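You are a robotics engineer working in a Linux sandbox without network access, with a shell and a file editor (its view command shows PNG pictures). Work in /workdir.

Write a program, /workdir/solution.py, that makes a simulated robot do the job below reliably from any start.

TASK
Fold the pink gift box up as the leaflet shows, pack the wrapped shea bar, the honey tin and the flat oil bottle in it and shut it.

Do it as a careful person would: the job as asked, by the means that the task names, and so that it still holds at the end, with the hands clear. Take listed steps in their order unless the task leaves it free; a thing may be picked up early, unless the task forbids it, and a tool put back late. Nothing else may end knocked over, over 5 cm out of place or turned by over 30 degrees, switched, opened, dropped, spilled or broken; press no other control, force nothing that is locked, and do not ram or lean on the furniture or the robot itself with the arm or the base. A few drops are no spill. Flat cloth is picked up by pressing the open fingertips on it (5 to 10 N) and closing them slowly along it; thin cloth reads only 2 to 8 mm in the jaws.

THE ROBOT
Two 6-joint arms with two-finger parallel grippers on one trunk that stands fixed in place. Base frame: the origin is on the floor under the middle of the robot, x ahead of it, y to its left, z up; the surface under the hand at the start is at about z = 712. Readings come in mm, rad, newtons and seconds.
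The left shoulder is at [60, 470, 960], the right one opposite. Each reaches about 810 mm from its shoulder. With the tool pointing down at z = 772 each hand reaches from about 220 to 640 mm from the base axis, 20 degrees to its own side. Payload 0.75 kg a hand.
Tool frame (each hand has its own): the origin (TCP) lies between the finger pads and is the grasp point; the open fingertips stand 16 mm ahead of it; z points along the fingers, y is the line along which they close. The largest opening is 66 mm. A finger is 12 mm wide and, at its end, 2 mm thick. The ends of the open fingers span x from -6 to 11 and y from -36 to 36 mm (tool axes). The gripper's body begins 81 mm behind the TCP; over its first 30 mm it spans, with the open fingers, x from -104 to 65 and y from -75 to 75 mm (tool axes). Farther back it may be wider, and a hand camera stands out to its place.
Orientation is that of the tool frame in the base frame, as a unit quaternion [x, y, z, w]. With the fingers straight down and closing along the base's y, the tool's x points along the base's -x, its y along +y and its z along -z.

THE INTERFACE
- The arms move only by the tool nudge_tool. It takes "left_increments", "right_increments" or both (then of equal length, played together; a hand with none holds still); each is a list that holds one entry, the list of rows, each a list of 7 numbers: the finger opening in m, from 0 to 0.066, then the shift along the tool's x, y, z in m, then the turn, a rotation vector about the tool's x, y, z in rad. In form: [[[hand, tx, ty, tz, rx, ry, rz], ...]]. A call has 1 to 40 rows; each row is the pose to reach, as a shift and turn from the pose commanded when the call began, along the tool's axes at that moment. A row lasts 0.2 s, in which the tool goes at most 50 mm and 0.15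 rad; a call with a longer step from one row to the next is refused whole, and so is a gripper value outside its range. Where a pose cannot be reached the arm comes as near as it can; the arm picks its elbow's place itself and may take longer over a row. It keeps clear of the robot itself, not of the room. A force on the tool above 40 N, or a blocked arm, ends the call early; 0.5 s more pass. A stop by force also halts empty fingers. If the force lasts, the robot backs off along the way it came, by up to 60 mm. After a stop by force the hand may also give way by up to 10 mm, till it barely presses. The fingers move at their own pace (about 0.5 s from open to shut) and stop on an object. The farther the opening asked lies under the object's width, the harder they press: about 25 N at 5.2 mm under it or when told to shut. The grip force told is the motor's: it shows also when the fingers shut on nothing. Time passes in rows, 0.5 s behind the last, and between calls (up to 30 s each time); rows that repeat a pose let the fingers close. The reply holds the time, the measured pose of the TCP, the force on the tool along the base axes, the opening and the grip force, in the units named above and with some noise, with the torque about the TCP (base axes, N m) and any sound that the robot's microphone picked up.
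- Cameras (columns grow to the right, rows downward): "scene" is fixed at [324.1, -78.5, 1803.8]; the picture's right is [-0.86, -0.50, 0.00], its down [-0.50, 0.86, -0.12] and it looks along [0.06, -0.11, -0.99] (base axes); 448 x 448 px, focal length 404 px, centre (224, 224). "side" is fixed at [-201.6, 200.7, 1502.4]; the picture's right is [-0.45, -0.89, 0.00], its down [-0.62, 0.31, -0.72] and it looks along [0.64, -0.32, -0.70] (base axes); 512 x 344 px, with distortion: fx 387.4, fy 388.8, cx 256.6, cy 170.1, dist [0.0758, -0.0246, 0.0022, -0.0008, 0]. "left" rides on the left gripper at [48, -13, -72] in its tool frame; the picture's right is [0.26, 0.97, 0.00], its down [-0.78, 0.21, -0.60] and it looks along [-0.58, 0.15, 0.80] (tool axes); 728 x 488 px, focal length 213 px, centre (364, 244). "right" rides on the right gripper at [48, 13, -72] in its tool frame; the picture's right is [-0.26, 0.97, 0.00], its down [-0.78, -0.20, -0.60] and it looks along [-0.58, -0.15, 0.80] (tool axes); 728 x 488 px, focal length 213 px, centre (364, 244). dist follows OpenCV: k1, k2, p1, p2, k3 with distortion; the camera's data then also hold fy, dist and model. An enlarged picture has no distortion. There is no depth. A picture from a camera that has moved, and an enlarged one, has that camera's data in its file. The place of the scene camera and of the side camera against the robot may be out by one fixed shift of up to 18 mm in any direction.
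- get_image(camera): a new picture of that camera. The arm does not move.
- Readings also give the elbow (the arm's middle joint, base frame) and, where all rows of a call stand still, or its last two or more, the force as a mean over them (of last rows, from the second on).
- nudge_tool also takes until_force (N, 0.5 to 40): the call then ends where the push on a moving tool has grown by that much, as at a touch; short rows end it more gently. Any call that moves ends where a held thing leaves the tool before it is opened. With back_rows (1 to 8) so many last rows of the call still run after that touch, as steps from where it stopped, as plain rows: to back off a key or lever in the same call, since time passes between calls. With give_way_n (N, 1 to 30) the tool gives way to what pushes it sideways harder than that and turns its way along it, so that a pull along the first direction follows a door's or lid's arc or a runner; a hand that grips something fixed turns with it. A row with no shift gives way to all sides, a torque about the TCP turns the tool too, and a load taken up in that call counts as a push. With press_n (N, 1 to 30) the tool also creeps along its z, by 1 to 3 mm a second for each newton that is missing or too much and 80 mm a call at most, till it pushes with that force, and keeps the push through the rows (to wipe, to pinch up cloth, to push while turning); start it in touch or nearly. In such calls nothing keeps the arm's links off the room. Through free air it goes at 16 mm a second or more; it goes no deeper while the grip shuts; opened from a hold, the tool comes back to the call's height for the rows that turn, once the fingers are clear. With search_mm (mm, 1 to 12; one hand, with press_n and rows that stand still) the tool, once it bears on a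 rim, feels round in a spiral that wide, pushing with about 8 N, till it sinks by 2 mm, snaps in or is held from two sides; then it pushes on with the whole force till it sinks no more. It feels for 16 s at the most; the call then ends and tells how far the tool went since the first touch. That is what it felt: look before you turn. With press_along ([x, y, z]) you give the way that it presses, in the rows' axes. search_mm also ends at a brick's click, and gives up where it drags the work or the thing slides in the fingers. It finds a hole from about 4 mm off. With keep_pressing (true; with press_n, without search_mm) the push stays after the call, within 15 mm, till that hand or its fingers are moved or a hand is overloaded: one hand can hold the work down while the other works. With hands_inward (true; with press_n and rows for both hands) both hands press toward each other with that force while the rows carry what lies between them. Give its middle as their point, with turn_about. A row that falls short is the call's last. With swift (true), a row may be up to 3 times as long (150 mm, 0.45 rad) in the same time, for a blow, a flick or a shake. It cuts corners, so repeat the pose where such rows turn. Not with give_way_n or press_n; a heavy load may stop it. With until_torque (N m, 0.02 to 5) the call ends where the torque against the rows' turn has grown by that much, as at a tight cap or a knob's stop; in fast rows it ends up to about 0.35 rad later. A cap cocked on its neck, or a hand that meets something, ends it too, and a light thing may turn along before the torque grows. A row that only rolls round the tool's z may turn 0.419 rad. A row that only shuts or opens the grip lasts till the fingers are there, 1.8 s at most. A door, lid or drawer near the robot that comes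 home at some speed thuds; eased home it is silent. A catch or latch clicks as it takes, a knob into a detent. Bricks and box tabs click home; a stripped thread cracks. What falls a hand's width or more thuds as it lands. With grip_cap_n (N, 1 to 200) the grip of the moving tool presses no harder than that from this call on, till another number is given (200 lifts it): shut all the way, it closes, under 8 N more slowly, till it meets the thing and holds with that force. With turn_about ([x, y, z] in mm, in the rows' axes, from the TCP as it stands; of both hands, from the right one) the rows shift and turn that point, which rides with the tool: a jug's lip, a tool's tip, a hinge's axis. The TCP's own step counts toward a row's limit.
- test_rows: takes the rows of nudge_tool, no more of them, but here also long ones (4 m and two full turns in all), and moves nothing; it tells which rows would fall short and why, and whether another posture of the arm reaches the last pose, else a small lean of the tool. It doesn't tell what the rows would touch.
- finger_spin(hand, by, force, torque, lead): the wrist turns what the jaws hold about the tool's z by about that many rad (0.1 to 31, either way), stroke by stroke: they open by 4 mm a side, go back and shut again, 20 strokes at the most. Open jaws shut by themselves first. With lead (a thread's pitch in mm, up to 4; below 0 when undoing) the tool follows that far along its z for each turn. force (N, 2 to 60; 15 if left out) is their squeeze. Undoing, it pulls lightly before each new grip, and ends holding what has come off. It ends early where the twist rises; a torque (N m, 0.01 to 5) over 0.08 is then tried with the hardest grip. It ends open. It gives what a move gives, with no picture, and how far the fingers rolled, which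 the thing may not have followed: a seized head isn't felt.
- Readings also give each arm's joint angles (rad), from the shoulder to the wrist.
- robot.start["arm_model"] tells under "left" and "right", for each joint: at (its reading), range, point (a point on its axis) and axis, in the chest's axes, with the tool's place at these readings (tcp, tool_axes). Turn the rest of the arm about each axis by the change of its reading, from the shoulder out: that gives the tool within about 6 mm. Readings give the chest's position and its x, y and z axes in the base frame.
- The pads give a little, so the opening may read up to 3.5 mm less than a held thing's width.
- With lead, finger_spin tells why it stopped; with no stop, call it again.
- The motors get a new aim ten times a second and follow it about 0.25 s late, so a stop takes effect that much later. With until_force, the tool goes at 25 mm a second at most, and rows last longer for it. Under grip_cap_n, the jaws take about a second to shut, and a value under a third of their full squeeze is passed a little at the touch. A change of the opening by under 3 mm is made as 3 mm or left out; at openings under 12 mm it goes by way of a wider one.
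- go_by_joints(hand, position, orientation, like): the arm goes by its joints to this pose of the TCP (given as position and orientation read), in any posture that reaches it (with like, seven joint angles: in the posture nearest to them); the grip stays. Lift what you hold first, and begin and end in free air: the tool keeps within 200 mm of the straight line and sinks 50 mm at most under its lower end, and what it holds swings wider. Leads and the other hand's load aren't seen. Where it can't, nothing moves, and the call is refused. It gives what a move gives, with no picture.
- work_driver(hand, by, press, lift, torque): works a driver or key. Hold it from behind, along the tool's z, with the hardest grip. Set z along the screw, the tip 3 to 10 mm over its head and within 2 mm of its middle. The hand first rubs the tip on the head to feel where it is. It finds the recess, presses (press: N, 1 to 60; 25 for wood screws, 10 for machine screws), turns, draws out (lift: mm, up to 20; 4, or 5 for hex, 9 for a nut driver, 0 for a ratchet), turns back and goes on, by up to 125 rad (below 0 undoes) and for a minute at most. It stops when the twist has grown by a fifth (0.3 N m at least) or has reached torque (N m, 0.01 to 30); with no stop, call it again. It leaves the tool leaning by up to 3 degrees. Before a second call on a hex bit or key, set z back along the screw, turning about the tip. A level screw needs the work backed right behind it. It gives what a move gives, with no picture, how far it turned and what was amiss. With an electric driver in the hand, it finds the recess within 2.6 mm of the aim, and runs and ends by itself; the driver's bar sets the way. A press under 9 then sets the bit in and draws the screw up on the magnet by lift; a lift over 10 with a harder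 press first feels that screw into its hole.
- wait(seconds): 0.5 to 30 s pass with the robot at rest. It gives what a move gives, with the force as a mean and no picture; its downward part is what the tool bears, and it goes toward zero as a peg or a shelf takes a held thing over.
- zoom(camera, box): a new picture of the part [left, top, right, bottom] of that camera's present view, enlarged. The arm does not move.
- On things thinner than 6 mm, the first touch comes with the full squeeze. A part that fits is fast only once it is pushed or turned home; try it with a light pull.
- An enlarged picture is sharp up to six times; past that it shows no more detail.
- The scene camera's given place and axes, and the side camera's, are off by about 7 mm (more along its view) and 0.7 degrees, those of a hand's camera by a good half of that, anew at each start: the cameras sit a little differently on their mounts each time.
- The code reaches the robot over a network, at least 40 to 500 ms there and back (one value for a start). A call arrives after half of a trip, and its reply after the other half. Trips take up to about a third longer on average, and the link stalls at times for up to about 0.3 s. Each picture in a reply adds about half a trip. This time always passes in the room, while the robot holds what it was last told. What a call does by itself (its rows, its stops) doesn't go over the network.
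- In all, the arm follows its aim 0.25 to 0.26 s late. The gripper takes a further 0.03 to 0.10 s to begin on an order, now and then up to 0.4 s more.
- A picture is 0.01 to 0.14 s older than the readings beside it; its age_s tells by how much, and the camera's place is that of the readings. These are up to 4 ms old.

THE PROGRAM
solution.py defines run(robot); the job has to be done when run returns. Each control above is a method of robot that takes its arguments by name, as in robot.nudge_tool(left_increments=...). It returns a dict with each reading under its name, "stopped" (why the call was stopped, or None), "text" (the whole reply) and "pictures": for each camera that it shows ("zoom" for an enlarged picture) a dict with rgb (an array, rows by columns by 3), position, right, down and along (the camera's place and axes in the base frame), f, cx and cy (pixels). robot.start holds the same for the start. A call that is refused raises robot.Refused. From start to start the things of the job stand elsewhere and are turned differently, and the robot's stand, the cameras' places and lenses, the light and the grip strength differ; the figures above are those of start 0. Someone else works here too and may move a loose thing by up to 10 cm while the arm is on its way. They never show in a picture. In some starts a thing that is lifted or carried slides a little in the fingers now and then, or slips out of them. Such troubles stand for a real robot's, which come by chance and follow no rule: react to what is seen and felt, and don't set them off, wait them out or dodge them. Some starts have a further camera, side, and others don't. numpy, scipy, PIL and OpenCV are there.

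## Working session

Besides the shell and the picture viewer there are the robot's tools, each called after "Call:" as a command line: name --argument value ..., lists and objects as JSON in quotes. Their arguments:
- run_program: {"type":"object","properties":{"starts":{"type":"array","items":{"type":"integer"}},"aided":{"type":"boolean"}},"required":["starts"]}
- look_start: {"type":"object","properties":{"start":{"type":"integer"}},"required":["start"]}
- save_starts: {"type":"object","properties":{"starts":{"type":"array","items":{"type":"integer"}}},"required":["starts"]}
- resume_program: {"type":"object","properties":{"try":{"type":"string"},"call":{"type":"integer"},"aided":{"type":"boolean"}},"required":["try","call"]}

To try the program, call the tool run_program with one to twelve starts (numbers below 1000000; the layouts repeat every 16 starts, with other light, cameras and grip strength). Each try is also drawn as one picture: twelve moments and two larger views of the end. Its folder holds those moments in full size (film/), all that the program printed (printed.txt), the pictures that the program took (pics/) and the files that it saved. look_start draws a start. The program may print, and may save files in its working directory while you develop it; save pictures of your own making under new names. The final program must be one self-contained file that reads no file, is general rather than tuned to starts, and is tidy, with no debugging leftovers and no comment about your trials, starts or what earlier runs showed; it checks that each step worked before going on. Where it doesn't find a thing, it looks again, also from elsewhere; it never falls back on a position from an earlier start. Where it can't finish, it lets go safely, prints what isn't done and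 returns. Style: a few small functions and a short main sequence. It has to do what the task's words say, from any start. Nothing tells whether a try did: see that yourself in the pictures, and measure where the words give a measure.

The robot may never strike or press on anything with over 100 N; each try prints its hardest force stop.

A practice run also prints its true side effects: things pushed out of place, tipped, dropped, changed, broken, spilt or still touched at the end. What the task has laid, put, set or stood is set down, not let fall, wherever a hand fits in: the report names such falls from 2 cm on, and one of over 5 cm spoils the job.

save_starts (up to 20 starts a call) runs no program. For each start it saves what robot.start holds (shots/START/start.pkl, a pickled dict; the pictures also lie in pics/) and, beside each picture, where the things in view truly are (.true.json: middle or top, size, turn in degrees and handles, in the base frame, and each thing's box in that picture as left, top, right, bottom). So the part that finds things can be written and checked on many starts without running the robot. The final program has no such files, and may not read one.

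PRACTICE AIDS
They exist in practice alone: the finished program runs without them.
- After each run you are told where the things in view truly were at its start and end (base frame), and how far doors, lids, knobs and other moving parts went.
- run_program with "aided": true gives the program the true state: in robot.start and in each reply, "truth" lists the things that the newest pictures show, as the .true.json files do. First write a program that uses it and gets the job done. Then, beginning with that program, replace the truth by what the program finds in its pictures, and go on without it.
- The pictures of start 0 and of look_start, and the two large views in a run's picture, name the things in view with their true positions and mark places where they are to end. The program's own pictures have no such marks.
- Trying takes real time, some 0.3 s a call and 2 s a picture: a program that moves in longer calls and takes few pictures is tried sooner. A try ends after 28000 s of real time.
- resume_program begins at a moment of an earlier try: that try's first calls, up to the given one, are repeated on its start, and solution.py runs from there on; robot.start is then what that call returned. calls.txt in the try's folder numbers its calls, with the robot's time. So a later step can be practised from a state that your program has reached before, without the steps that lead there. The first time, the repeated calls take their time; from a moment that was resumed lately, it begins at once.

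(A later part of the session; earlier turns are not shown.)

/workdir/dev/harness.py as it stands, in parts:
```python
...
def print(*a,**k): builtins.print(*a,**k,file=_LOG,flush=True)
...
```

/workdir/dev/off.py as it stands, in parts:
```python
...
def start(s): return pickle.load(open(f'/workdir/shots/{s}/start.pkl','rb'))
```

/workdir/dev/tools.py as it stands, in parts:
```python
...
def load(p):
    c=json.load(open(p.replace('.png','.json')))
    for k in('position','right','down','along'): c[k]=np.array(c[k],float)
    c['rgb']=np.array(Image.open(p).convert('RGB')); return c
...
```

```bash
cd /workdir; cat dev/more1.py dev/more2.py dev/more3.py
```

```text
TABLE = 712.0
FLIP = spin(UP, 180)


class Box:
    """Where the box lies: its frame has x to its right, y to its back and its origin under the base's middle."""

    def __init__(self, x, y, yaw):
        self.origin, self.yaw, self.R = np.array([x, y, TABLE]), yaw, spin(UP, yaw)

    def at(self, x, y, z=0.0):
        return self.origin + self.R @ [x, y, z]

    def way(self, x, y, z=0.0):
        return self.R @ unit([x, y, z])


def rolled(path, roll):
    return [(tip, R @ roll, grip) for tip, R, grip in path]


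def best_roll(arm, path):
    """Of the two rolls that give the same grip, the one that leaves the joints more room."""
    return max((np.eye(3), FLIP), key=lambda roll: arm.room(rolled(path, roll)))


def pinch_pose(anchor, out, R, tilt, width, grip):
    """One fingertip on the anchor, the other that far outward, the hand tilted inward."""
    swing = spin(np.cross(out, UP), tilt)
    return anchor + swing @ out * width / 2 + 2 * np.sin(np.radians(max(tilt, 0))) * UP, swing @ R, grip


def touch(rig, arm, pose):
    """Lowers the hand onto what lies at that pose; returns how much higher it was met."""
    tip, R, grip = pose
    rig.move(arm, tip + 7 * UP, R, grip, speed=15)
    arm.push = -3 * UP
    rig.move(arm, tip, speed=4, hold=1)
    return arm.pose()[0][2] - tip[2]


def stroke(rig, arm, crease, out, length, angle, first=-2.0, squeeze=11, press=24, top=30, overfold=None):
    """Pins the card behind a crease with one fingertip and lifts the flap's edge with the other by tilting the hand."""
    reach, rise = length * np.cos(np.radians(angle)), length * np.sin(np.radians(angle))
    inset = min(64 - reach, 34)
    anchor = crease - inset * out + 3 * UP
    R = axes(-UP, out)
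    while True:
        sweep = [pinch_pose(anchor, out, R, tilt, 66, 66) for tilt in (-5, 5, 15, top)]
        roll = best_roll(arm, sweep)
        if arm.room(rolled(sweep, roll)) > 0.03 or top < 16:
            break
        top -= 2
    R = R @ roll
    landing = anchor + 4 * out + 2.2 * UP
    rig.travel(arm, *pinch_pose(landing + (15 + rise) * UP, out, R, -4.5, 66, 66))
    anchor = anchor + touch(rig, arm, pinch_pose(landing, out, R, -4.5, 66, 66)) * UP
    arm.push = 0 * UP
    rig.move(arm, *pinch_pose(anchor + 2.2 * UP - 3 * out, out, R, -4.5, 66, 66), speed=4)
    arm.push = -press * UP
    anchor = anchor - out
    width = inset + reach
    rig.play({arm: [pinch_pose(anchor - 2 * out, out, R, first, 66, 66)] * 2})
    path = [pinch_pose(anchor, out, R, first, width - 2, width - 10)] * 2
    for tilt in np.linspace(4, top, 5):
        lead = np.arcsin(min(0.7, (rise + inset * np.sin(np.radians(tilt))) / length))
        width = length * np.cos(lead) + inset * np.cos(np.radians(tilt)) - 2
        path.append(pinch_pose(anchor, out, R, tilt, width, width - 10))
    rig.play({arm: path}, grip_cap_n=squeeze)
    if overfold:
        last = inset * np.sin(np.radians(overfold)) / np.sin(np.radians(overfold - top)) + 4
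        rig.play({arm: [pinch_pose(anchor, out, R, top, w, w - 2) for w in np.linspace(width - 8, last, 8)]})
        rig.call("wait", seconds=3)
    width = arm.width
    arm.push = -3 * UP
    rig.play({arm: [pinch_pose(anchor, out, R, top, w, w) for w in np.linspace(width + 3, 66, 2 + int((66 - width) / 8))]})
    arm.push = 0 * UP
    rig.move(arm, arm.aim[0] - 30 * arm.aim[1][:, 2] + 10 * UP)


def azimuth(v):
    return np.degrees(np.arctan2(v[1], v[0]))


def pin(rig, arm, point, towards, least=0, force=15, grip=66):
    """Presses the open fingertips on the card, the wrist leaning out of the other hand's way."""
    poses = [lean(azimuth(towards), tilt, roll) for tilt in range(least, 46, 5) for roll in (180, 0)]
    R = next((R for R in poses if arm.room([(point + 40 * UP, R, 66), (point, R, 66)]) > 0.06), None)
    rig.travel(arm, point + 25 * UP, R, grip, over=TABLE + 110)
    rise = touch(rig, arm, (point, R, grip))
    arm.push = -force * UP
    rig.move(arm, point + rise * UP, hold=1)


def withdraw(rig, arm, height=110, grip=None):
    arm.push = 0 * UP
    rig.move(arm, arm.aim[0] - 25 * arm.aim[1][:, 2], grip=grip, speed=12)
    rig.move(arm, np.r_[arm.aim[0][:2], TABLE + height])


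def swing_panel(rig, arm, pose, point, axis, degrees, back):
    """Takes a panel by its faces, turns it about its crease, waits and eases it back to where it will rest."""
    arc = [swung(pose, point, axis, a, 0) for a in np.linspace(0, degrees, int(abs(degrees) / 7) + 2)]
    roll = best_roll(arm, arc)
    pose, arc = (pose[0], pose[1] @ roll, pose[2]), rolled(arc, roll)
    rig.travel(arm, pose[0] - 35 * pose[1][:, 2], pose[1], pose[2], over=TABLE + 100)
    rig.move(arm, pose[0], speed=12, hold=1)
    rig.play({arm: arc[:1] * 3}, grip_cap_n=20)
    rig.play({arm: arc})
    rig.call("wait", seconds=3)
    rig.play({arm: arc[:-int(back / 7) - 2:-1]})
    rig.move(arm, grip=18, hold=2)
    withdraw(rig, arm)


def carry(rig, arm, box, goal, x):
    """Slides the blank to another place by one of its standing sides."""
    poses = [(b.at(x, 0, 33), axes(-UP, b.way(1, 0)), 0) for b in (box, goal)]
    path = poses[:1] + arm.line(*poses[1], speed=15, start=poses[0])
    path = rolled(path, best_roll(arm, path))
    rig.travel(arm, path[0][0] + 35 * UP, path[0][1], 44, over=TABLE + 90)
    rig.move(arm, path[0][0], speed=12, hold=1)
    rig.play({arm: path[:1] * 3}, grip_cap_n=20)
    rig.play({arm: path + path[-1:]})
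    rig.move(arm, grip=34, hold=2)
    withdraw(rig, arm)


def fold_ear(rig, arm, box, sx, sy, degrees=132):
    side = spin(box.way(0, sx), 4)
    foot = box.at(86.5 * sx, 68 * sy, 1.5)
    pose = (foot + side @ box.R @ [0, 33 * sy, 31], side @ axes(-UP, box.way(1, 0)), 40)
    swing_panel(rig, arm, pose, foot, side @ UP * sx * sy, degrees, 48)


def finger_pose(point, out, R, tilt, width, grip):
    """The inner fingertip on a point, the hand tilted inward."""
    swing = spin(np.cross(out, UP), tilt)
    return point + swing @ out * width / 2, swing @ R, grip


def along(degrees):
    return np.array([np.cos(np.radians(degrees)), np.sin(np.radians(degrees))])


def roll_path(box, lifted, r=32, wall=82, x=0):
    """Path of a fingertip that raises the front wall and rolls the inner wall over it and down."""
    out, foot = box.way(0, -1), box.at(x, -71.7, 1.5)
    R = axes(-UP, out)
    path = []
    stages = [(0, lifted, -30, 0), (24, lifted + 16, -30, 0), (55, lifted + 22, -28, 0), (wall, min(lifted + 32, 88), -8, 0),
              (wall, 98, 0, 16), (wall, 135, 0, 12), (88, 178, 0, 3)]
    for i, (stage, steps) in enumerate(zip(zip(stages, stages[1:]), (5, 5, 6, 6, 6, 8))):
        for wall, bend, tilt, gap in np.linspace(*stage, steps, endpoint=False):
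            facing = wall + bend
            u, z = 48.1 * along(wall) + 6.9 * along(wall + bend * (0.2 + bend / 600)) + 46 * along(facing) \
                + 2.5 * along(facing - 90) - (46 - r) * along(max(facing, 113 + tilt))
            width = 0 if i < 3 else (gap - u) * min(1, gap / 16 if i == 3 else 1)
            path.append(finger_pose(foot + u * out + max(z, 2) * UP, out, R, tilt, width, width))
    return path


def crease(rig, arm, foot, out, target, inset=42, top=30, first=0, press=20):
    """Pins the card with one fingertip and bends a standing flap far over with the other."""
    anchor = foot - inset * out + 3 * UP
    R = axes(-UP, out)
    while True:
        sweep = [pinch_pose(anchor, out, R, tilt, 66, 66) for tilt in (first, 15, top)]
        roll = best_roll(arm, sweep)
        if arm.room(rolled(sweep, roll)) > 0.03 or top < 16:
            break
        top -= 2
    R = R @ roll
    rig.travel(arm, *pinch_pose(anchor + 60 * UP, out, R, first, 66, 66))
    anchor = anchor + touch(rig, arm, pinch_pose(anchor, out, R, first, 66, 66)) * UP
    arm.push = -press * UP
    last = inset * np.sin(np.radians(target)) / np.sin(np.radians(target - top))
    path = [pinch_pose(anchor, out, R, tilt, 66, 66) for tilt in np.linspace(first, top, 7)]
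    path += [pinch_pose(anchor, out, R, top, w, w) for w in np.linspace(60, last, 10)]
    rig.play({arm: path + path[-1:] * 2}, grip_cap_n=25)
    rig.call("wait", seconds=1)
    arm.push = 0 * UP
    rig.play({arm: [pinch_pose(anchor + (3 + (w - last) / 10) * UP, out, R, top, w, w) for w in np.linspace(last, 66, 8)]})
    rig.move(arm, arm.aim[0] - 30 * arm.aim[1][:, 2] + 25 * UP)


def follow(rig, arm, path, most=25, **options):
    """Follows a path against a springy load, pushing the harder the farther the fingertips trail."""
    for first in range(0, len(path), 2):
        stopped = rig.play({arm: path[first:first + 2]}, **options)
        if stopped:
            return stopped
        J = arm.effect(arm.q, arm.aim[0])[:3, :6]
        arm.push = arm.push + 0.8 * np.linalg.solve(J / STIFFNESS @ J.T + 0.3 * np.eye(3), arm.aim[0] - arm.pose()[0])
        arm.push = arm.push * min(1, most / max(np.linalg.norm(arm.push), 1))


def fold_over(rig, arm, foot, out, length, angle, target, tilt=0):
    """Pushes a raised flap far over with the pad and tip of the outer finger."""
    R = spin(np.cross(out, UP), tilt) @ axes(-UP, out)
    across = R[:, 1]
    path = []
    for a in np.r_[angle - 10, np.arange(angle, target, 8), target, target, target, target]:
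        u, z = (length - 12) * along(a) + 1.5 * along(a - 90) + 12 * along(a) @ [1, 0] * (a < 90) * np.array([1, 0])
        path.append((foot + u * out + z * UP - 33 * across, R, 66))
    path = rolled(path, best_roll(arm, path))
    rig.travel(arm, path[0][0] + 30 * UP + 5 * out, path[0][1], 66, over=TABLE + 90)
    follow(rig, arm, path)
    arm.push = 0 * UP
    rig.play({arm: path[-5:len(path) // 3:-1]})
    withdraw(rig, arm, 90)


HAND = np.array([(0, y, -96, 24) for y in (-55, -20, 20, 55)] + [(0, y, -50, 22) for y in (-25, 25)]
                + [(-45, 0, -105, 30), (-78, 0, -105, 34), (46, 0, -85, 27), (0, 0, -140, 40), (0, 0, -190, 40)])


def gap(path, other):
    """The least distance between two hands anywhere on their paths."""
    a, b = (np.vstack([tip + (HAND[:, :3] - TIP) @ R.T for tip, R, _ in poses]) for poses in (path, other))
    reach = np.tile(HAND[:, 3], len(path))[:, None] + np.tile(HAND[:, 3], len(other))
    return (np.linalg.norm(a[:, None] - b, axis=2) - reach).min()


def aside(arm, point, other, towards, tilts=(0, 15, 25, 35), rolls=(0, 90, 180, 270)):
    """The lean of a hand at a point that keeps it best inside its reach and clear of the other hand's path."""
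    def merit(R):
        poses = [(point + 40 * UP, R, 0), (point, R, 0)]
        return min(arm.room(poses) * 200, gap(poses, other))
    return max((lean(towards + turn, tilt, roll) for turn in (0, -20, 20, -40, 40) for tilt in tilts for roll in rolls), key=merit)


def lid_point(box, wall, lid, r, off=1.5, x=0):
    y, z = 48.1 * along(wall) + r * along(wall + lid) + off * along(wall + lid - 90)
    return box.at(x, 71.6 + y, 1.5 + z)


def through(stages, steps):
    return [row for a, b in zip(stages, stages[1:]) for row in np.linspace(a, b, steps, endpoint=False)] + [np.array(stages[-1], float)]
```

```bash
cd /workdir; cat dev/harness.py dev/b.sh dev/l.sh dev/pnp.py dev/tools.py dev/off.py
```

```text
# ---------------------------------------------------------------- development harness
import builtins,pickle,glob,copy
np.set_printoptions(precision=1, suppress=True, linewidth=220)
_LOG=open('log.txt','w')
def print(*a,**k): builtins.print(*a,**k,file=_LOG,flush=True)
SHORT={'left side':'LS','right side':'RS','left front ear':'LFE','right front ear':'RFE','left back ear':'LBE','right back ear':'RBE','front wall':'FW','wall top':'WT','inner wall':'IW','back wall':'BW','lid':'LID','lid flap':'FLAP','left lid wing':'LW','right lid wing':'RW'}
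class DevRig(Rig):
    def __init__(s,robot):
        s.n=0; s.states={}; s.truth=robot.start.get('truth'); s.cams={k:{a:b for a,b in c.items() if a!='rgb'}|{'shape':c['rgb'].shape} for k,c in robot.start['pictures'].items()}; s.clock=0; s.seen={}
        Rig.__init__(s,robot); s.note()
    def call(s,tool,**k):
        r=Rig.call(s,tool,**k); s.n+=1
        if 'truth' in r: s.truth=r['truth']; s.note()
        s.clock=r.get('clock',s.clock)
        m=[l for l in r['text'].split('\n') if not re.match('clock|left_|right_|chest |(left|right) joints allow|[0-9.]+ times|taken|stopped in|stops so far|$',l)]
        if m: print('   TEXT',m)
        if tool!='nudge_tool': s.save()
        return r
    def note(s):
        s.now={x['name']:x for x in s.truth or []}; s.seen.update(s.now)
    def save(s):
        d={k:v for k,v in s.__dict__.items() if k not in('robot','states')}
        d['arms']=None; d['left']=s.left.__dict__; d['right']=s.right.__dict__
        if 'box' in d and hasattr(d['box'],'__dict__'): d['box']=d['box'].__dict__
        with open('states.pkl','ab') as f: pickle.dump(d,f)
    def tr(s,full=True):
        d=s.seen; b=d.get('pink gift box'); cur={}
        if b: cur['box']='(%d %d %d y%d t%d)'%(*b['centre'],b['yaw'],b['tilt'])
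        cur.update({v:'%s=%d'%(v,round(d['pink gift box '+k]['now'])) for k,v in SHORT.items() if 'pink gift box '+k in d})
        last=s.__dict__.get('last',{}); s.last=cur
        return ' '.join(v for k,v in cur.items() if (full and not v.endswith('=0')) or (not full and last.get(k)!=v))
    def after(s,paths,r):
        for a in paths:
            p,R=a.pose(); b=s.seen.get('pink gift box')
            loc=(p-[*b['centre'][:2],712])@spin(UP,b['yaw']) if b else p
            e=(p-a.aim[0])@spin(UP,b['yaw']) if b else p-a.aim[0]
            print(s.n,a.name[0].upper(),'%.0fs'%s.clock,loc,'e',e,'t%.1f/%.1f'%tuple(np.degrees(np.arcsin([R[2,1],a.aim[1][2,1]]))),'F',np.round(a.force).astype(int),'w',a.width,'%.0fN'%a.squeeze,s.tr(False),(r['stopped'] or '')[:90])
        s.save()
    def look(s,cam,pt,half):
        c=s.cams[cam]; d=np.array(pt,float)-c['position']; z=d@c['along']; u=c['cx']+c['f']*(d@c['right'])/z; v=c['cy']+c['f']*(d@c['down'])/z
        H,W=c['shape'][:2]; hv=half*H/W; u=np.clip(u,half,W-half); v=np.clip(v,hv,H-hv)
        r=s.call('zoom',camera=cam,box=[int(u-half),int(v-hv),int(u+half),int(v+hv)]); print(s.n,'look',cam,s.tr()); return r['pictures']['zoom']
    def B(s,x,y,z=0):
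        b=s.seen['pink gift box']; return np.array([*b['centre'][:2],712.])+spin(UP,b['yaw'])@[x,y,z]
    def frame(s):
        b=s.seen['pink gift box']; o=np.array([*b['centre'][:2],712.]); M=spin(UP,b['yaw'])
        return (lambda x,y,z=0:o+M@[x,y,z]),M[:,0],M[:,1]
    def ang(s,k): return s.seen['pink gift box '+{v:n for n,v in SHORT.items()}[k]]['now']
def resume(robot,run,call):
    f=open('/workdir/runs/%s/states.pkl'%run,'rb')
    while True:
        d=pickle.load(f)
        if d['n']==call: break
    g=DevRig.__new__(DevRig); g.__dict__.update(d); g.robot=robot
    for h in('left','right'):
        a=Arm.__new__(Arm); a.sure=False; a.__dict__.update(d[h]); setattr(g,h,a); a.range=Arm(h,pickle.load(open('/workdir/shots/15/start.pkl','rb'))).range
    if isinstance(d.get('box'),dict): g.box=Box.__new__(Box); g.box.__dict__.update(d['box'])
    g.arms=(g.left,g.right); g.save(); return g
def known15(g):
    for a,x in((g.left,[0.63,0.01,-0.34,-3.23,1.98,-1.86,4.74,-2.04,-5.14,-0.09,0.2,0.09,3.97,-4.29,2.1,0.04,0.51,-0.06]),(g.right,[0.13,-0.37,-0.15,0.32,-0.71,-0.64,0.31,0.99,2.5,0.1,-0.03,-0.03,-0.54,-3.56,2.64,0.14,0.73,0.01])):
        a.error=np.r_[np.radians(x[:6]),x[12:15],np.radians(x[15:18]),x[6:9],np.radians(x[9:12])]; a.aim=(*a.pose(),66.)
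def tbox(g):
    b=g.seen['pink gift box']; return Box(*b['centre'][:2],b['yaw'])
#!/bin/sh
# build solution.py from the library, the harness and an experiment on stdin
cd /workdir; cat dev/core.py $(ls dev/more*.py 2>/dev/null) dev/harness.py - > solution.py; python3 -m py_compile solution.py
#!/bin/sh
# log of the newest try
d=$(ls -td /workdir/runs/*/ | head -1); echo $d; tail -n ${1:-60} $d/log.txt | cut -c1-${2:-190}
import numpy as np,cv2
from scipy.spatial.transform import Rotation as Rot
from scipy.ndimage import map_coordinates
from tools import project
HALF=[(0,-172.5),(29.5,-172.5),(31,-175.5),(63.5,-175.5),(65,-172.5),(80.7,-172.5),(83.3,-126.7),(83.5,-120),(89.5,-120),(89.5,-128),(122.8,-128),(132.8,-108),(132.8,-69.5),(134.8,-69.5),(134.8,69),(132.8,69),(132.8,104.5),(122.8,124.3),(89.5,124.3),(89.5,120),(83,120),(83,126.5),(90,129.5),(97,134.5),(104,141.5),(113,155),(121.5,170),(121.5,232),(83,247.5),(83,254),(77,254),(66,294.5),(0,294.5)]
OUT=np.array(HALF+[(-x,y) for x,y in HALF[-2:0:-1]])
SLOT=np.array([(29.5,-67.2),(29.5,-62.7),(65.5,-62.7),(65.5,-67.2)])
def samples(poly,step=4,minlen=7):
    P=[];N=[];I=[]
    for i,(a,b) in enumerate(zip(poly,np.roll(poly,-1,0))):
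        L=np.linalg.norm(b-a)
        if L<minlen: continue
        d=(b-a)/L;n=max(1,int((L-3)/step))
        for t in (np.arange(n)+.5)/n: P.append(a+d*(1.5+t*(L-3)));N.append([d[1],-d[0]]);I.append(i)
    return np.array(P),np.array(N),np.array(I)
def pinkness(rgb):
    l=np.log(cv2.GaussianBlur(rgb.astype(np.float32),(0,0),.7)+8)
    return l[...,0]+l[...,2]-2*l[...,1], l
def feat(rgb):
    f,l=pinkness(rgb); m=(f>.15)&(l[...,0]-l[...,1]>.15)&(l[...,2]-l[...,1]>-.18)&(l[...,0]>np.log(60))
    return f,l,m
def moved(c,x):
    R=Rot.from_rotvec(x[3:]).as_matrix(); d=dict(c); d['position']=c['position']+x[:3]
    for k in('right','down','along'): d[k]=R@c[k]
    return d
def find_edges(c,F,P,Pn,w):
    f,l,m=F; uv=project(c,P); t=project(c,P+np.cross(Pn,[0,0,1]))-uv; n=np.c_[-t[:,1],t[:,0]]; n/=np.linalg.norm(n,axis=1)[:,None]
    n*=np.sign(((project(c,P+Pn)-uv)*n).sum(1))[:,None]
    H,W=f.shape; ok=(uv>6).all(1)&(uv[:,0]<W-6)&(uv[:,1]<H-6)&((P-c['position'])@c['along']>20)
    s=np.arange(-w-3,w+3.01,.5); S=uv[:,None]+s[None,:,None]*n[:,None]-.5
    g=lambda a:map_coordinates(a,[S[...,1],S[...,0]],order=1,mode='nearest')
    ff,mm,rr,gg=g(f),g(m.astype(np.float32)),g(l[...,0]),g(l[...,0]-l[...,2])
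    d=(ff[:,4:-8]-ff[:,8:-4])*(mm[:,:-12]>.5)*(mm[:,12:]<.5)*((rr[:,12:]>rr[:,:-12]-.55))
    k=d.argmax(1); i=np.arange(len(P)); ok&=(d[i,k]>.06)&(k>0)&(k<d.shape[1]-1)
    k=np.clip(k,1,d.shape[1]-2); a,b,e=d[i,k-1],d[i,k],d[i,k+1]; off=s[k+6]+.25*(a-e)/np.minimum(a-2*b+e,-1e-6)
    return ok,uv+off[:,None]*n,n
def pnp(c,bc,yaw):
    a=np.radians(yaw);Rb=Rot.from_rotvec([0,0,a]).as_matrix()
    p,n,I=samples(OUT); P=np.c_[p,np.zeros(len(p))]@Rb.T+[bc[0],bc[1],715]; Pn=np.c_[n,np.zeros(len(p))]@Rb.T
    F=feat(c['rgb']); x=np.zeros(6); prior=1/np.array([15,15,15,.08,.08,.08])
    for w in(30,30,20,20,12,8,5,3,3,3):
        ok,uv,n=find_edges(moved(c,x),F,P,Pn,w)
        if ok.sum()<20: return None
        res=lambda x:((project(moved(c,x),P[ok])-uv[ok])*n[ok]).sum(1)
        for _ in range(3):
            r=res(x);J=np.stack([(res(x+e)-r)/e.sum() for e in np.diag([.1]*3+[1e-4]*3)],1)
            wt=1/(1+(r/(w/5))**2)/max(w/4,1)**2; Hs=J.T@(J*wt[:,None])+np.diag(prior**2)
            x=x-np.linalg.solve(Hs,J.T@(wt*r)+prior**2*x)
    return x,Hs,ok,uv,n,res(x),P,I
import json,numpy as np,cv2
from PIL import Image
def load(p):
    c=json.load(open(p.replace('.png','.json')))
    for k in('position','right','down','along'): c[k]=np.array(c[k],float)
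    c['rgb']=np.array(Image.open(p).convert('RGB')); return c
def project(c,P):
    d=np.asarray(P,float)-c['position']; z=d@c['along']
    return np.stack([c['cx']+c['f']*(d@c['right'])/z,c['cy']+c['f']*(d@c['down'])/z],-1)
# offline access to the library and to saved states
import sys,os,pickle,glob,builtins
os.chdir('/tmp')
src=''.join(open(f).read() for f in ['/workdir/dev/core.py']+sorted(glob.glob('/workdir/dev/more*.py'))+['/workdir/dev/harness.py'])
exec(src.replace("def print(*a,**k): builtins.print(*a,**k,file=_LOG,flush=True)",""))
os.chdir('/workdir')
def states(run):
    f=open('/workdir/runs/%s/states.pkl'%run,'rb');out=[]
    while True:
        try: d=pickle.load(f)
        except EOFError: return out
        for h in('left','right'):
            a=Arm.__new__(Arm); a.__dict__.update(d[h]); d[h]=a
        out.append(d)
def start(s): return pickle.load(open(f'/workdir/shots/{s}/start.pkl','rb'))
```

```bash
cd /workdir; ls runs; cat solution.py | sed -n '/^def tbox/,$p'; ls runs/055_start15 runs/054_start15 runs/049_start15; cat dev/cal1.py dev/cal2.py dev/cal3.py dev/lay.py dev/mont.py
```

```text
002_start0
003_start15
004_start15
005_start15
005_start3
006_start15
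006_start3
007_start15
008_start15
009_start15
010_start15
011_start15
012_start15
013_start15
014_start15
015_start15
016_start15
017_start15
018_start15
019_start15
020_start15
021_start15
022_start15
023_start15
024_start15
025_start15
026_start15
027_start15
028_start15
029_start15
030_start15
031_start15
032_start15
033_start15
034_start15
035_start15
036_start15
037_start15
038_start15
039_start15
040_start15
041_start15
042_start15
043_start15
044_start15
045_start15
046_start15
047_start15
048_start15
049_start15
050_start15
051_start15
052_start15
053_start15
054_start15
055_start15
def tbox(g):
    b=g.seen['pink gift box']; return Box(*b['centre'][:2],b['yaw'])
def run(robot):
    g=resume(robot,'054_start15',399)
    L,R=g.left,g.right
    b=tbox(g)
    def push(wall,lid,r,off,t): return lid_point(b,wall,lid,r,off),lean(azimuth(b.way(0,1)),t,180),66
    def tuck(lid,flap,d=26):
        y,z=133*along(90+lid)+d*along(90+lid+flap)+3*along(lid+flap)
        return b.at(0,71.6+y,49.6+z),L.aim[1],0
    L.push=0*UP
    g.play({L:L.line(b.at(0,-84,62),speed=8)})
    g.play({L:L.line(b.at(0,-84,80),grip=0,speed=8)})
    g.move(R,*push(90,65,97,4,35),speed=6)
    for f in (90,100,110): g.move(L,*tuck(65,f),speed=5,hold=1)
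    g.look('side',tbox(g).at(0,0,50),60)
    for l,f in((68,109),(71,107),(74,105),(76,103)):
        g.play({L:[tuck(l,f)]*2,R:[push(90,l+1,97,4,35)]*2})
    g.look('side',tbox(g).at(0,0,50),60)
    g.move(L,b.at(0,-100,66),speed=10)
    for l in (80,84,88,91,94):
        g.move(R,*push(90,l,97,4,35),speed=6,hold=1)
    g.call('wait',seconds=2)
    g.look('side',tbox(g).at(0,0,50),60)
    withdraw(g,R,150)
    g.call('wait',seconds=5)
    g.look('side',tbox(g).at(0,0,50),60)
    print('==',g.tr())
runs/049_start15:
calls.txt
film
film.png
log.txt
pics
printed.txt
solution.py
states.pkl

runs/054_start15:
calls.txt
film
film.png
log.txt
pics
printed.txt
solution.py
states.pkl

runs/055_start15:
calls.txt
film
film.png
log.txt
pics
printed.txt
solution.py
states.pkl
import sys,pickle;sys.path.insert(0,'/workdir/dev')
from pnp import *
np.set_printoptions(precision=1,suppress=True,linewidth=200)
for run in sys.argv[1:]:
    data,am,b=pickle.load(open(f'runs/{run}/cal.pkl','rb'));out=[]
    for h,c,r in data:
        o=pnp(c,b['centre'],b['yaw'])
        if o is None: print(h,'none');continue
        x,Hs,ok,uv,n,res,P,I=o;sd=np.sqrt(np.diag(np.linalg.inv(Hs)))
        if r:
            Rr=Rot.from_rotvec(x[3:]).as_matrix();p=np.array(r[h+'_position']);R=Rot.from_quat(r[h+'_orientation']).as_matrix()
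            tipp=p+16*R[:,2];dt=c['position']+x[:3]+Rr@(tipp-c['position'])-tipp
            if len(out)%3==0: print(h,ok.sum(),'%.2f'%np.median(abs(res)),x[:3],np.degrees(x[3:]),'tip',dt,'sd',sd[:3].max().round(1))
        else: print(h,ok.sum(),x[:3],np.degrees(x[3:]))
        out.append((h,c,r,o))
    pickle.dump((out,am,b),open(f'/tmp/{run}.pkl','wb'))
import sys,pickle;sys.path.insert(0,'/workdir/dev')
from pnp import *
from kin import *
np.set_printoptions(precision=2,suppress=True,linewidth=200)
def design(K,r,h,c,terms,prev=None):
    q=q6(r,h);p,R,P,A,Rs=K.fk(q,True);cp=c['position']
    J=np.vstack([np.cross(A,cp-P).T,A.T])
    # gravity torques: lumps at upper arm, forearm, hand
    lumps=[(1,.8,(P[1]+P[2])/2+.2*(P[2]-P[1])),(2,.4,P[2]+.35*(P[4]-P[2])),(3,.45,P[2]+.85*(P[4]-P[2])),(5,.7,p-110*R[:,2]-15*R[:,0])]
    tau=np.array([sum(np.cross(x-P[i],[0,0,-9.81*m])@A[i]/1000 for k,m,x in lumps if k>=i) for i in range(6)])
    cols=[J*np.radians(1)]
    if 'cam' in terms: cols.append(np.block([[R,np.zeros((3,3))],[np.zeros((3,3)),R*np.radians(1)]]))
    if 'sag' in terms: cols.append((J*tau)[:,1:5]*np.radians(1))
    if 'gain' in terms: cols.append(J*(q-K.at)*np.radians(1))
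    if 'back' in terms: cols.append(J*np.sign(q-q6(prev,h))*np.radians(1) if prev else J*0)
    if 'base' in terms: cols.append(np.vstack([np.c_[np.eye(3),np.cross(np.eye(3),cp-P[1]).T*np.radians(1)],np.c_[np.zeros((3,3)),np.eye(3)*np.radians(1)]]))
    return np.hstack(cols),tau
if __name__=='__main__':
  for run in sys.argv[1:]:
    out,am,b=pickle.load(open(f'/tmp/{run}.pkl','rb'))
    for h in('left','right'):
        K=Kin(am[h]);D=[d for d in out if d[0]==h]
        for terms in(['cam'],['cam','sag'],['cam','sag','base'],['cam','sag','base','back'],['cam','sag','base','gain']):
            As=[];bs=[];Ms=[];prev=None
            for _,c,r,o in D:
                M,tau=design(K,r,h,c,terms,prev);prev=r;L=np.linalg.cholesky(np.linalg.inv(np.linalg.inv(o[1])*.5+np.diag([.3]*3+[.001]*3)**2)).T
                As.append(L@M);bs.append(L@o[0]);Ms.append((M,L))
            A=np.vstack(As);y=np.concatenate(bs);w=np.ones(len(y))
            for _ in range(5):
                x=np.linalg.solve(A.T@(A*w[:,None])+np.eye(A.shape[1])*.1,A.T@(w*y));e=y-A@x;w=np.repeat(1/(1+(e.reshape(-1,6)**2).mean(1)/4),6)
            E=np.array([o[0]-M@x for (M,L),(_,c,r,o) in zip(Ms,D)])
            print(run,h,terms,'chi %.2f'%np.median(np.sqrt((e.reshape(-1,6)**2).mean(1))),'med',np.median(abs(E[:,:3]),0),np.degrees(np.median(abs(E[:,3:]),0)))
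            if len(terms)>=2 and 'gain' not in terms:print('     ',x[:6],x[6:12],x[12:16],x[16:])
import sys,pickle;sys.path.insert(0,'/workdir/dev')
from cal2 import *
def calib(run):
    out,am,b=pickle.load(open(f'/tmp/{run}.pkl','rb'));res={}
    for h in('left','right'):
        K=Kin(am[h]);D=[d for d in out if d[0]==h];As=[];bs=[]
        for _,c,r,o in D:
            M,tau=design(K,r,h,c,['cam','base']);L=np.linalg.cholesky(np.linalg.inv(np.linalg.inv(o[1])*.5+np.diag([.3]*3+[.001]*3)**2)).T
            As.append(L@M);bs.append(L@o[0])
        A=np.vstack(As);y=np.concatenate(bs);w=np.ones(len(y));pr=1/np.array([1,1,1,2,2,2,4,4,4,.4,.4,.4,4,4,4,.3,.3,.3])**2
        for _ in range(5):
            x=np.linalg.solve(A.T@(A*w[:,None])+np.diag(pr),A.T@(w*y));e=y-A@x;w=np.repeat(1/(1+(e.reshape(-1,6)**2).mean(1)/4),6)
        res[h]=x
    return res,am
def true_pose(K,x,p,R,q):
    q,_=K.ik(p,R,q);_,_,P,A,_=K.fk(q,True)
    dp=np.cross(A,p-P).T@np.radians(x[:6])+x[12:15]+np.cross(np.radians(x[15:18]),p-P[1]);dr=A.T@np.radians(x[:6])+np.radians(x[15:18])
    return p+dp,Rot.from_rotvec(dr).as_matrix()@R
if __name__=='__main__':
    exec(open('dev/lib0.py').read().split('import builtins')[0])
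    np.set_printoptions(precision=2)
    X,am=calib('006_start15');print(X)
    for h,p,R in(('left',[422.1,-43.2,738.2],lean(100,35)),('right',[273.9,-117.7,729.9],lean(-110,30)),('right',[297,-115.3,732.3],lean(-110,30)),('right',[399.8,-98.1,729.6],DOWN)):
        K=Kin(am[h]);pt,Rt=true_pose(K,X[h],np.array(p),R,K.at);print(h,pt-p,[pt+Rt@[x,0,16] for x in(-2,8)])
import json,glob,numpy as np,cv2,sys
sys.path.insert(0,'dev')
from pnp import OUT
def things(s):
    d={}
    for f in glob.glob(f'/workdir/shots/{s}/pics/*.true.json'):
        for t in json.load(open(f))['things']: d[t['name']]=t
    return d
def rot(a): a=np.radians(a); return np.array([[np.cos(a),-np.sin(a)],[np.sin(a),np.cos(a)]])
if __name__=='__main__':
    tiles=[]
    for s in range(16):
        im=np.full((230,350,3),255,np.uint8); k=.3
        P=lambda p:np.round(np.c_[(480-np.array(p)[:,1])*k,(760-np.array(p)[:,0])*k]).astype(np.int32)
        cv2.polylines(im,[P([(180,480),(180,-700)])],0,(0,0,0)); cv2.polylines(im,[P([(0,0),(760,0)])],0,(200,200,200))
        for y in(470,-470): cv2.circle(im,tuple(P([(60,y)])[0].tolist()),int(598*k),(200,200,200))
        for n,t in things(s).items():
            if n=='pink gift box': cv2.fillPoly(im,[P(OUT@rot(t['yaw']).T+t['centre'][:2])],(220,180,255))
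            elif 'size' in t and 'centre' in t:
                c=np.array([(1,1),(1,-1),(-1,-1),(-1,1)])*np.array(t['size'][:2])/2
                col={'wrapped shea bar':(0,160,220),'honey tin':(0,220,220),'flat oil bottle':(0,140,0)}.get(n)
                q=P(c@rot(t.get('yaw',0)).T+t['centre'][:2])
                cv2.fillPoly(im,[q],col) if col else cv2.polylines(im,[q],1,(200,80,0))
        cv2.polylines(im,[P(OUT@rot(float(sys.argv[3])).T+[float(sys.argv[1]),float(sys.argv[2])])],1,(0,0,200))
        cv2.putText(im,str(s),(5,20),0,.6,(0,0,0),2); im[-1]=0; im[:,-1]=0; tiles.append(im)
    cv2.imwrite('/tmp/m.png',np.vstack([np.hstack(tiles[i:i+4]) for i in range(0,16,4)]))
import sys,glob
from PIL import Image, ImageDraw
# usage: mont.py cols width files...
cols=int(sys.argv[1]); w=int(sys.argv[2]); fs=sys.argv[3:]
ims=[Image.open(f).convert('RGB') for f in fs]
ims=[i.resize((w,int(i.height*w/i.width)),Image.LANCZOS) for i in ims]
rows=[ims[i:i+cols] for i in range(0,len(ims),cols)]
W=Image.new('RGB',(w*cols,sum(max(i.height for i in r) for r in rows))); y=0;k=0
for r in rows:
    for j,i in enumerate(r):
        ImageDraw.Draw(i).text((3,3),fs[k].split('/')[-1][:-4],fill=(255,255,0)); k+=1
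        W.paste(i,(j*w,y))
    y+=max(i.height for i in r)
W.save('/tmp/m.png')
```

```bash
cd /workdir; ls shots/0 shots/0/pics; python3 -c "
import json
d=json.load(open('shots/0/pics/000_scene.true.json'))
print(json.dumps(d)[:5000])
"; python3 -c "
import pickle
s=pickle.load(open('shots/0/start.pkl','rb'))
print(s.keys()); print(s['text'])
"
```

```text
shots/0:
pics
start.pkl

shots/0/pics:
000_left.json
000_left.png
000_left.true.json
000_right.json
000_right.png
000_right.true.json
000_scene.json
000_scene.png
000_scene.true.json
000_side.json
000_side.png
000_side.true.json
{"time_s": 0.0, "things": [{"name": "pink gift box", "centre": [268.0, -178.0, 713.0], "size": [173.0, 143.0, 3.0], "yaw": -177.0, "tilt": 0, "foot_top_z": [712.0, 715.0], "box": [221, 212, 303, 290]}, {"name": "wrapped shea bar", "centre": [585.0, -80.0, 722.0], "size": [62.0, 40.0, 20.0], "yaw": 46.0, "tilt": 0, "foot_top_z": [712.0, 732.0], "box": [128, 212, 155, 233]}, {"name": "pink gift box inside", "top": [268.0, -179.0, 715.0], "size": [146.0, 106.0], "yaw": -177.0}, {"name": "honey tin", "centre": [344.0, 89.0, 722.0], "size": [51.0, 51.0, 20.0], "yaw": 95.0, "tilt": 0, "foot_top_z": [712.0, 732.0], "box": [176, 315, 196, 335]}, {"name": "flat oil bottle", "centre": [454.0, 18.0, 721.0], "size": [36.0, 70.0, 18.0], "yaw": 121.0, "tilt": 0, "foot_top_z": [712.0, 730.0], "box": [151, 272, 178, 286]}, {"name": "pink gift box left front ear", "centre": [374.0, -75.0, 713.0], "handles": [[363.0, -53.0, 713.0]], "moves": "turns", "axis": [1.0, 0.05, 0.0], "pivot": [376.0, -104.0, 713.0], "now": -0.0, "shut_open": [90.0, 0.0], "box": [199, 251, 220, 278]}, {"name": "pink gift box left back ear", "centre": [383.0, -268.0, 713.0], "handles": [[374.0, -288.0, 713.0]], "moves": "turns", "axis":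 [-1.0, -0.05, 0.0], "pivot": [382.0, -241.0, 713.0], "now": 0.0, "shut_open": [90.0, 0.0], "box": [230, 190, 253, 213]}, {"name": "blue dish", "centre": [346.0, 220.0, 719.0], "size": [215.0, 75.0, 14.0], "yaw": 0.0, "tilt": 0, "foot_top_z": [712.0, 726.0], "box": [153, 354, 200, 402]}, {"name": "pink gift box left side", "centre": [379.0, -172.0, 713.0], "moves": "turns", "axis": [0.05, -1.0, 0.0], "pivot": [354.0, -174.0, 713.0], "now": 0.0, "shut_open": [90.0, 0.0], "box": [206, 205, 245, 258]}, {"name": "pink gift box inner wall", "centre": [261.0, -28.0, 713.0], "handles": [[260.0, -12.0, 713.0]], "moves": "turns", "axis": [1.0, 0.05, 0.0], "pivot": [262.0, -51.0, 713.0], "now": 0.0, "shut_open": [90.0, 0.0], "box": [205, 278, 269, 323]}, {"name": "pink gift box left lid wing", "centre": [377.0, -362.0, 713.0], "handles": [[391.0, -372.0, 713.0]], "moves": "turns", "axis": [0.05, -1.0, 0.0], "pivot": [359.0, -360.0, 713.0], "now": 0.0, "shut_open": [90.0, 0.0], "box": [250, 157, 275, 196]}, {"name": "pink gift box wall top", "centre": [262.0, -55.0, 713.0], "moves": "turns", "axis": [1.0, 0.05, 0.0], "pivot": [262.0, -58.0, 713.0], "now": -0.0, "shut_open": [90.0, 0.0], "box": [213, 276, 270, 308]}, {"name": "pink gift box front wall", "centre": [264.0, -82.0, 713.0], "moves": "turns", "axis": [1.0, 0.05, 0.0], "pivot": [265.0, -106.0, 713.0], "now": -0.0, "shut_open": [90.0, 0.0], "box": [212, 260, 279, 306]}, {"name": "pink gift box back wall", "centre": [273.0, -273.0, 713.0], "moves": "turns", "axis": [-1.0, -0.05, 0.0], "pivot": [271.0, -249.0, 713.0], "now": -0.0, "shut_open": [90.0, 0.0], "box": [246, 197, 311, 242]}, {"name": "pink gift box lid", "centre": [277.0, -364.0, 713.0], "moves": "turns", "axis": [-1.0, -0.05, 0.0], "pivot": [274.0, -297.0, 713.0],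 "now": -0.0, "shut_open": [90.0, 0.0], "box": [255, 156, 331, 225]}, {"name": "white bowl", "centre": [406.0, 350.0, 744.0], "size": [122.0, 122.0, 64.0], "yaw": 0.0, "tilt": 0, "foot_top_z": [712.0, 776.0], "box": [81, 382, 129, 437]}]}
dict_keys(['stopped', 'text', 'clock', 'left_position', 'left_orientation', 'left_force', 'left_ft_torque', 'left_gripper_width', 'left_gripper_force', 'left_joint angles', 'left_elbow', 'right_position', 'right_orientation', 'right_force', 'right_ft_torque', 'right_gripper_width', 'right_gripper_force', 'right_joint angles', 'right_elbow', 'chest position', 'chest axes', 'pictures', 'arm_model'])
clock: 0.0
left_position: [411.4, 65.8, 939.7]
left_orientation: [0.002, 1.0, 0.009, -0.008]
left_force: [0.8, 0.7, -0.4]
left_ft_torque: [0.01, 0.01, 0.01]
left_gripper_width: 66.0
left_gripper_force: 0.0
left_joint angles: [0.855, 0.71, 0.0, 0.892, 0.002, 1.566, 0.85]
left_elbow: [218.1, 288.1, 1148.9]
right_position: [436.9, -241.3, 978.7]
right_orientation: [-0.001, 1.0, -0.006, -0.009]
right_force: [0.5, -0.1, 0.7]
right_ft_torque: [0.02, 0.01, 0.02]
right_gripper_width: 66.0
right_gripper_force: 0.1
right_joint angles: [0.546, 0.314, 0.0, 1.417, -0.002, 1.431, 0.543]
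right_elbow: [188.0, -392.1, 1227.0]
chest position: [-0.0, 0.1, 960.1]
chest axes: [[1.0, 0.0, 0.0], [0.0, 1.0, 0.0], [0.0, 0.0, 1.0]]
```

View /workdir/start0/pics/000_scene.png

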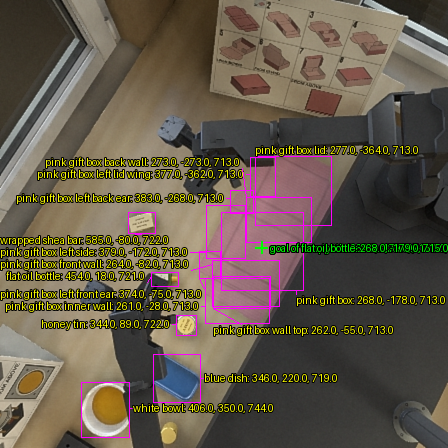

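```bash
cd /workdir; for r in 021 034 035 036 037 044 045 048 049 053 054; do echo "#### $r"; sed -n '/^def run(robot)/,$p' runs/${r}_start15/solution.py; done
```

```text
#### 021
def run(robot):
    g=DevRig(robot); known15(g); L,R=g.arms
    g.move(L,[300,330,950])
    g.look('scene',[380,-90,713],70)
    b=tbox(g)
    drag(g,R,b.at(0,40,3),b.at(0,40,3)+[-45,-80,0])
    for s in(-1,1):
        b=tbox(g); out=b.way(s,0)
        stroke(g,R,b.at(86.5*s,15),out,13,0,False)
        b=tbox(g)
        stroke(g,R,b.at(86.5*s,15),out,17,25,True)
    g.call('get_image',camera='side')
#### 034
def run(robot):
    g=resume(robot,'033_start15',235)
    L,R=g.left,g.right
    b=tbox(g); a=g.ang('IW')+g.ang('WT')
    pin(g,R,b.at(0,25,3),b.way(0,1),least=30,grip=24); print(R.aim[1][:,0],R.q)
    path=roll_path(b,a); path=rolled(path,best_roll(L,path)); print('room',L.room(path))
    t,M,_=path[0]
    g.travel(L,t+b.way(0,-1)*20+10*UP,M,0,over=TABLE+90)
    g.move(L,t+b.way(0,-1)*10,speed=10)
    g.move(L,t,speed=6)
    for i in range(0,len(path),3):
        g.play({L:path[i:i+3]},grip_cap_n=25)
    g.play({L:[(*path[-1][:2],0)]*3})
    g.look('side',b.at(0,0),70)
    g.move(L,grip=30,hold=2); withdraw(g,L); g.travel(L,np.array([330,250,880.]),lean(90,10,90)); withdraw(g,R)
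    g.look('side',b.at(0,0),70)
#### 035
def run(robot):
    g=resume(robot,'033_start15',235)
    L,R=g.left,g.right
    b=tbox(g); a=g.ang('IW')+g.ang('WT')
    pin(g,R,b.at(0,25,3),b.way(0,1),least=30,grip=24)
    b=tbox(g)
    path=roll_path(b,a); path=rolled(path,best_roll(L,path)); print('room',L.room(path))
    t,M,_=path[0]
    g.travel(L,t+b.way(0,-1)*20+10*UP,M,0,over=TABLE+90)
    g.move(L,t+b.way(0,-1)*10,speed=10)
    g.move(L,t,speed=6)
    g.play({L:path[:12]},grip_cap_n=25)
    for i in range(12,len(path),2):
        g.play({L:path[i:i+2]},grip_cap_n=25)
    g.look('side',b.at(0,0),70)
    g.play({L:[(*path[-1][:2],0)]*3})
    g.look('side',b.at(0,0),70)
    g.move(L,grip=30,hold=2); withdraw(g,L); g.travel(L,np.array([330,250,880.]),lean(90,10,90)); withdraw(g,R)
    g.look('side',b.at(0,0),70)
#### 036
def run(robot):
    g=resume(robot,'025_start15',95)
    for k,s,t in(('RS',1,145),('RS',1,155),('LS',-1,150)):
        b=tbox(g); a=g.ang(k); print('== crease',k,a,t)
        crease(g,g.right,b.at(86.5*s,0),b.way(s,0),t)
        g.look('scene',b.at(0,0),60)
#### 037
def run(robot):
    g=resume(robot,'036_start15',121)
    L,R=g.left,g.right
    b=tbox(g); crease(g,R,b.at(-86.5,0),b.way(-1,0),165)
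    b=tbox(g); crease(g,R,b.at(86.5,0),b.way(1,0),165)
    park(g,L)
    carry(g,R,tbox(g),Box(355,-15,180),-86.5)
    g.look('scene',tbox(g).at(0,0),60); b=tbox(g)
    pin(g,R,b.at(0,190,3),b.way(0,1))
    for sx in(1,-1):
        print('== ear',sx); fold_ear(g,L,tbox(g),sx,-1,148)
    withdraw(g,R); park(g,R)
    pin(g,L,tbox(g).at(0,-150,3),b.way(0,-1),least=15)
    for sx in(1,-1):
        print('== ear',sx); fold_ear(g,R,tbox(g),sx,1,148)
    withdraw(g,L); park(g,R)
    g.look('side',tbox(g).at(0,0),90)
    a=0
    for i in range(6):
        b=tbox(g); print('== stroke',a)
        stroke(g,L,b.at(0,-124),b.way(0,-1),48.5,a,overfold=100 if a>24 else None)
        a=g.ang('IW')+g.ang('WT')
        if a>45: break
    g.look('side',tbox(g).at(0,0),90)
#### 044
def run(robot):
    g=resume(robot,'042_start15',253)
    L,R=g.left,g.right
    b=tbox(g)
    top=b.at(68,-64,54)
    for r in(90,270): M=lean(180,20,r); print(r,'gap',gap([(top,M,0)],[L.aim]),R.room([(top,M,0)]),M[:,0])
    M=max((lean(180,20,r) for r in(90,270)),key=lambda M:M[1,0])
    g.move(R,b.at(68,0,80),M,0); g.move(R,top+12*UP)
    g.move(R,top,speed=5,hold=1)
    for f in(10,18,24,29,33):
        R.push=-f*UP; g.move(R,top-f/10*UP,hold=2)
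    g.look('side',b.at(0,0),70)
#### 045
def run(robot):
    g=resume(robot,'044_start15',262)
    L,R=g.left,g.right
    for i in range(6):
        r=g.call('wait',seconds=2); print(R.force,g.tr())
    R.push=0*UP; g.move(R,R.aim[0]+20*UP)
    L.push=0*UP; g.move(L,grip=30,hold=2)
    withdraw(g,L,90)
    g.look('side',tbox(g).at(0,0),70)
#### 048
def run(robot):
    g=resume(robot,'047_start15',369)
    L,R=g.left,g.right
    withdraw(g,L,100)
    b=tbox(g)
    pin(g,L,b.at(0,-64,54),b.way(0,-1),least=25,force=8)
    b=tbox(g)
    swing_panel(g,R,(b.at(0,253,27),axes(-UP,b.way(0,1)),30),b.at(0,71.6,1.5),b.way(1,0),45,22)
    print('==',g.tr())
    g.look('side',tbox(g).at(0,80,50),90)
    M=lean(azimuth(b.way(0,1))+25,35,180+25)
    M=lean(azimuth(b.way(0,1)),35,180)
    pts=[lid_point(b,*s) for s in ((8,0,160),(8,0,115),(25,5,110),(45,22,100),(60,35,90),(70,44,85))]
    print([R.room([(p,M,66)]) for p in pts])
    g.travel(R,pts[0],M,66,over=TABLE+140)
    for p in pts[1:]: g.move(R,p,speed=12)
    print('==',g.tr())
    g.look('side',tbox(g).at(0,80,50),90)
    for s in ((80,55,80),(86,62,80),(88,68,80),(88,73,80),(89,78,80),(90,82,80)):
        g.move(R,lid_point(b,*s,off=4),speed=6)
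    g.look('side',tbox(g).at(0,0,50),60)
    g.call('get_image',camera='left')
    print('==',g.tr())
#### 049
def run(robot):
    g=resume(robot,'047_start15',369)
    L,R=g.left,g.right
    b=tbox(g); crease(g,R,b.at(82.2,200),b.way(1,0),162,inset=38)
    print('==',g.tr())
    b=tbox(g)
    def wing(sx,wall,lid,t,grip=0): return lid_point(b,wall,lid,70,-20,82.5*sx),spin(b.way(1,0),t)@axes(-UP,b.way(1,0)),grip
    best=None
    for sx in (1,-1):
        path=[wing(sx,90*f,30*f*f,-35+55*f) for f in np.linspace(0,1,14)]
        path=rolled(path,best_roll(R,path)); print(sx,R.room(path),gap(path,[L.aim]))
        if best is None or R.room(path)>R.room(best): best=path
    path=best
    g.travel(R,path[0][0]+35*UP,path[0][1],30,over=TABLE+100)
    g.move(R,path[0][0],speed=12,hold=1)
    g.play({R:path[:1]*3},grip_cap_n=20)
    for i in range(0,14,2): g.play({R:path[i:i+2]})
    g.look('side',tbox(g).at(0,80,50),90)
    g.play({R:[wing(sx=1 if (path[0][0]-b.origin)@b.way(1,0)>0 else -1,wall=w,lid=l,t=0)[:1]+path[k][1:] for w,l,k in((80,24,12),(70,18,10),(60,12,9),(50,8,8))]})
    g.move(R,grip=20,hold=2)
    withdraw(g,R,230)
    print('==',g.tr())
    g.look('side',tbox(g).at(0,80,50),90)
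#### 053
def run(robot):
    g=resume(robot,'049_start15',392)
    L,R=g.left,g.right
    g.travel(R,np.array([350,-300,1000.]),lean(-90,30,180),66); g.resync(R)
    withdraw(g,L,90)
    b=tbox(g); out=b.way(0,-1)
    M=spin(np.cross(out,UP),-35)@axes(-UP,out)
    def vee(y,z,w): return b.at(0,y,z)+M[:,1]*w/2,M,w
    roll=best_roll(L,[vee(-65,52,14)])
    p,M1,w=rolled([vee(-66,52,14)],roll)[0]
    g.travel(L,p+25*UP,M1,w); touch(g,L,(p,M1,w)); L.push=-10*UP; g.move(L,hold=1)
    be=g.ang('BW')+g.ang('LID')
    def push(wall,lid,r,off,t): return lid_point(b,wall,lid,r,off),lean(azimuth(b.way(0,1)),t,180),66
    path=[push(*s) for s in through([(be-14,0,160,6,50),(be-14,0,113,6,50),(45,10,112,6,50),(70,28,108,5,42),(88,50,100,4,35)],4)]
    print([float(round(R.room([p]),2)) for p in path])
    g.travel(R,*path[0],over=TABLE+180)
    for i in range(0,len(path),3):
        if g.play({R:path[i:i+3]}) or np.linalg.norm(R.pose()[0]-R.aim[0])>14: break
    print('==',g.tr())
    g.look('side',tbox(g).at(0,40,50),80)
    for s in ((90,58),(90,63),(90,68),(90,72),(90,76),(90,80)):
        if np.linalg.norm(R.pose()[0]-R.aim[0])>14 or g.move(R,*push(*s,97,4,35),speed=6): break
    g.look('side',tbox(g).at(0,0,50),60)
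    print('==',g.tr())
#### 054
def run(robot):
    g=resume(robot,'049_start15',376)
    L,R=g.left,g.right
    b=tbox(g)
    def wing(sx,wall,lid,grip=0): return lid_point(b,wall,lid,70,-18,82.5*sx),spin(b.way(1,0),wall+lid-40)@axes(-UP,b.way(1,0)),grip
    c=[]
    for sx in (1,-1):
        for k,roll in enumerate((np.eye(3),FLIP)):
            path=rolled([wing(sx,*s) for s in through([(0,0),(15,4),(35,4),(56,4)],4)],roll)
            print(sx,k,'%.2f %.0f'%(R.room(path),gap(path,[L.aim]))); c.append((min(R.room(path)*300,gap(path,[L.aim])),len(c),path))
    path=max(c)[2]; print(max(c)[:2])
    g.travel(R,path[0][0]-35*path[0][1][:,2],path[0][1],30,over=TABLE+100)
    g.move(R,path[0][0],speed=12,hold=1)
    g.play({R:path[:1]*3},grip_cap_n=20)
    g.play({R:path+path[-1:]*3})
    g.play({R:path[:4:-1]})
    g.move(R,grip=20,hold=2)
    withdraw(g,R,200)
    g.look('side',tbox(g).at(0,80,50),100)
    withdraw(g,L,90)
    b=tbox(g); out=b.way(0,-1)
    M=spin(np.cross(out,UP),-42)@axes(-UP,out)
    def vee(y,z,w): return b.at(0,y,z)+M[:,1]*w/2,M,w
    roll=best_roll(L,[vee(-65,52,14)])
    p,M1,w=rolled([vee(-65,52,15)],roll)[0]
    g.travel(L,p+25*UP,M1,w); touch(g,L,(p,M1,w)); L.push=-10*UP; g.move(L,hold=1)
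    be=g.ang('BW')+g.ang('LID')
    def push(wall,lid,r,off,t): return lid_point(b,wall,lid,r,off),lean(azimuth(b.way(0,1)),t,180),66
    path=[push(*s) for s in through([(6,0,160,6,50),(6,0,113,6,50),(45,10,112,6,50),(70,28,108,5,42),(88,50,100,4,35)],4)]
    g.travel(R,*path[0],over=TABLE+180)
    for i in range(0,len(path),3):
        if g.play({R:path[i:i+3]}) or np.linalg.norm(R.pose()[0]-R.aim[0])>14: break
    print('==',g.tr())
    for s in ((90,58),(90,63),(90,68),(90,72),(90,76),(90,80)):
        if np.linalg.norm(R.pose()[0]-R.aim[0])>10 or g.move(R,*push(*s,97,4,35),speed=6): break
    g.look('side',tbox(g).at(0,0,50),60)
    print('==',g.tr())
```

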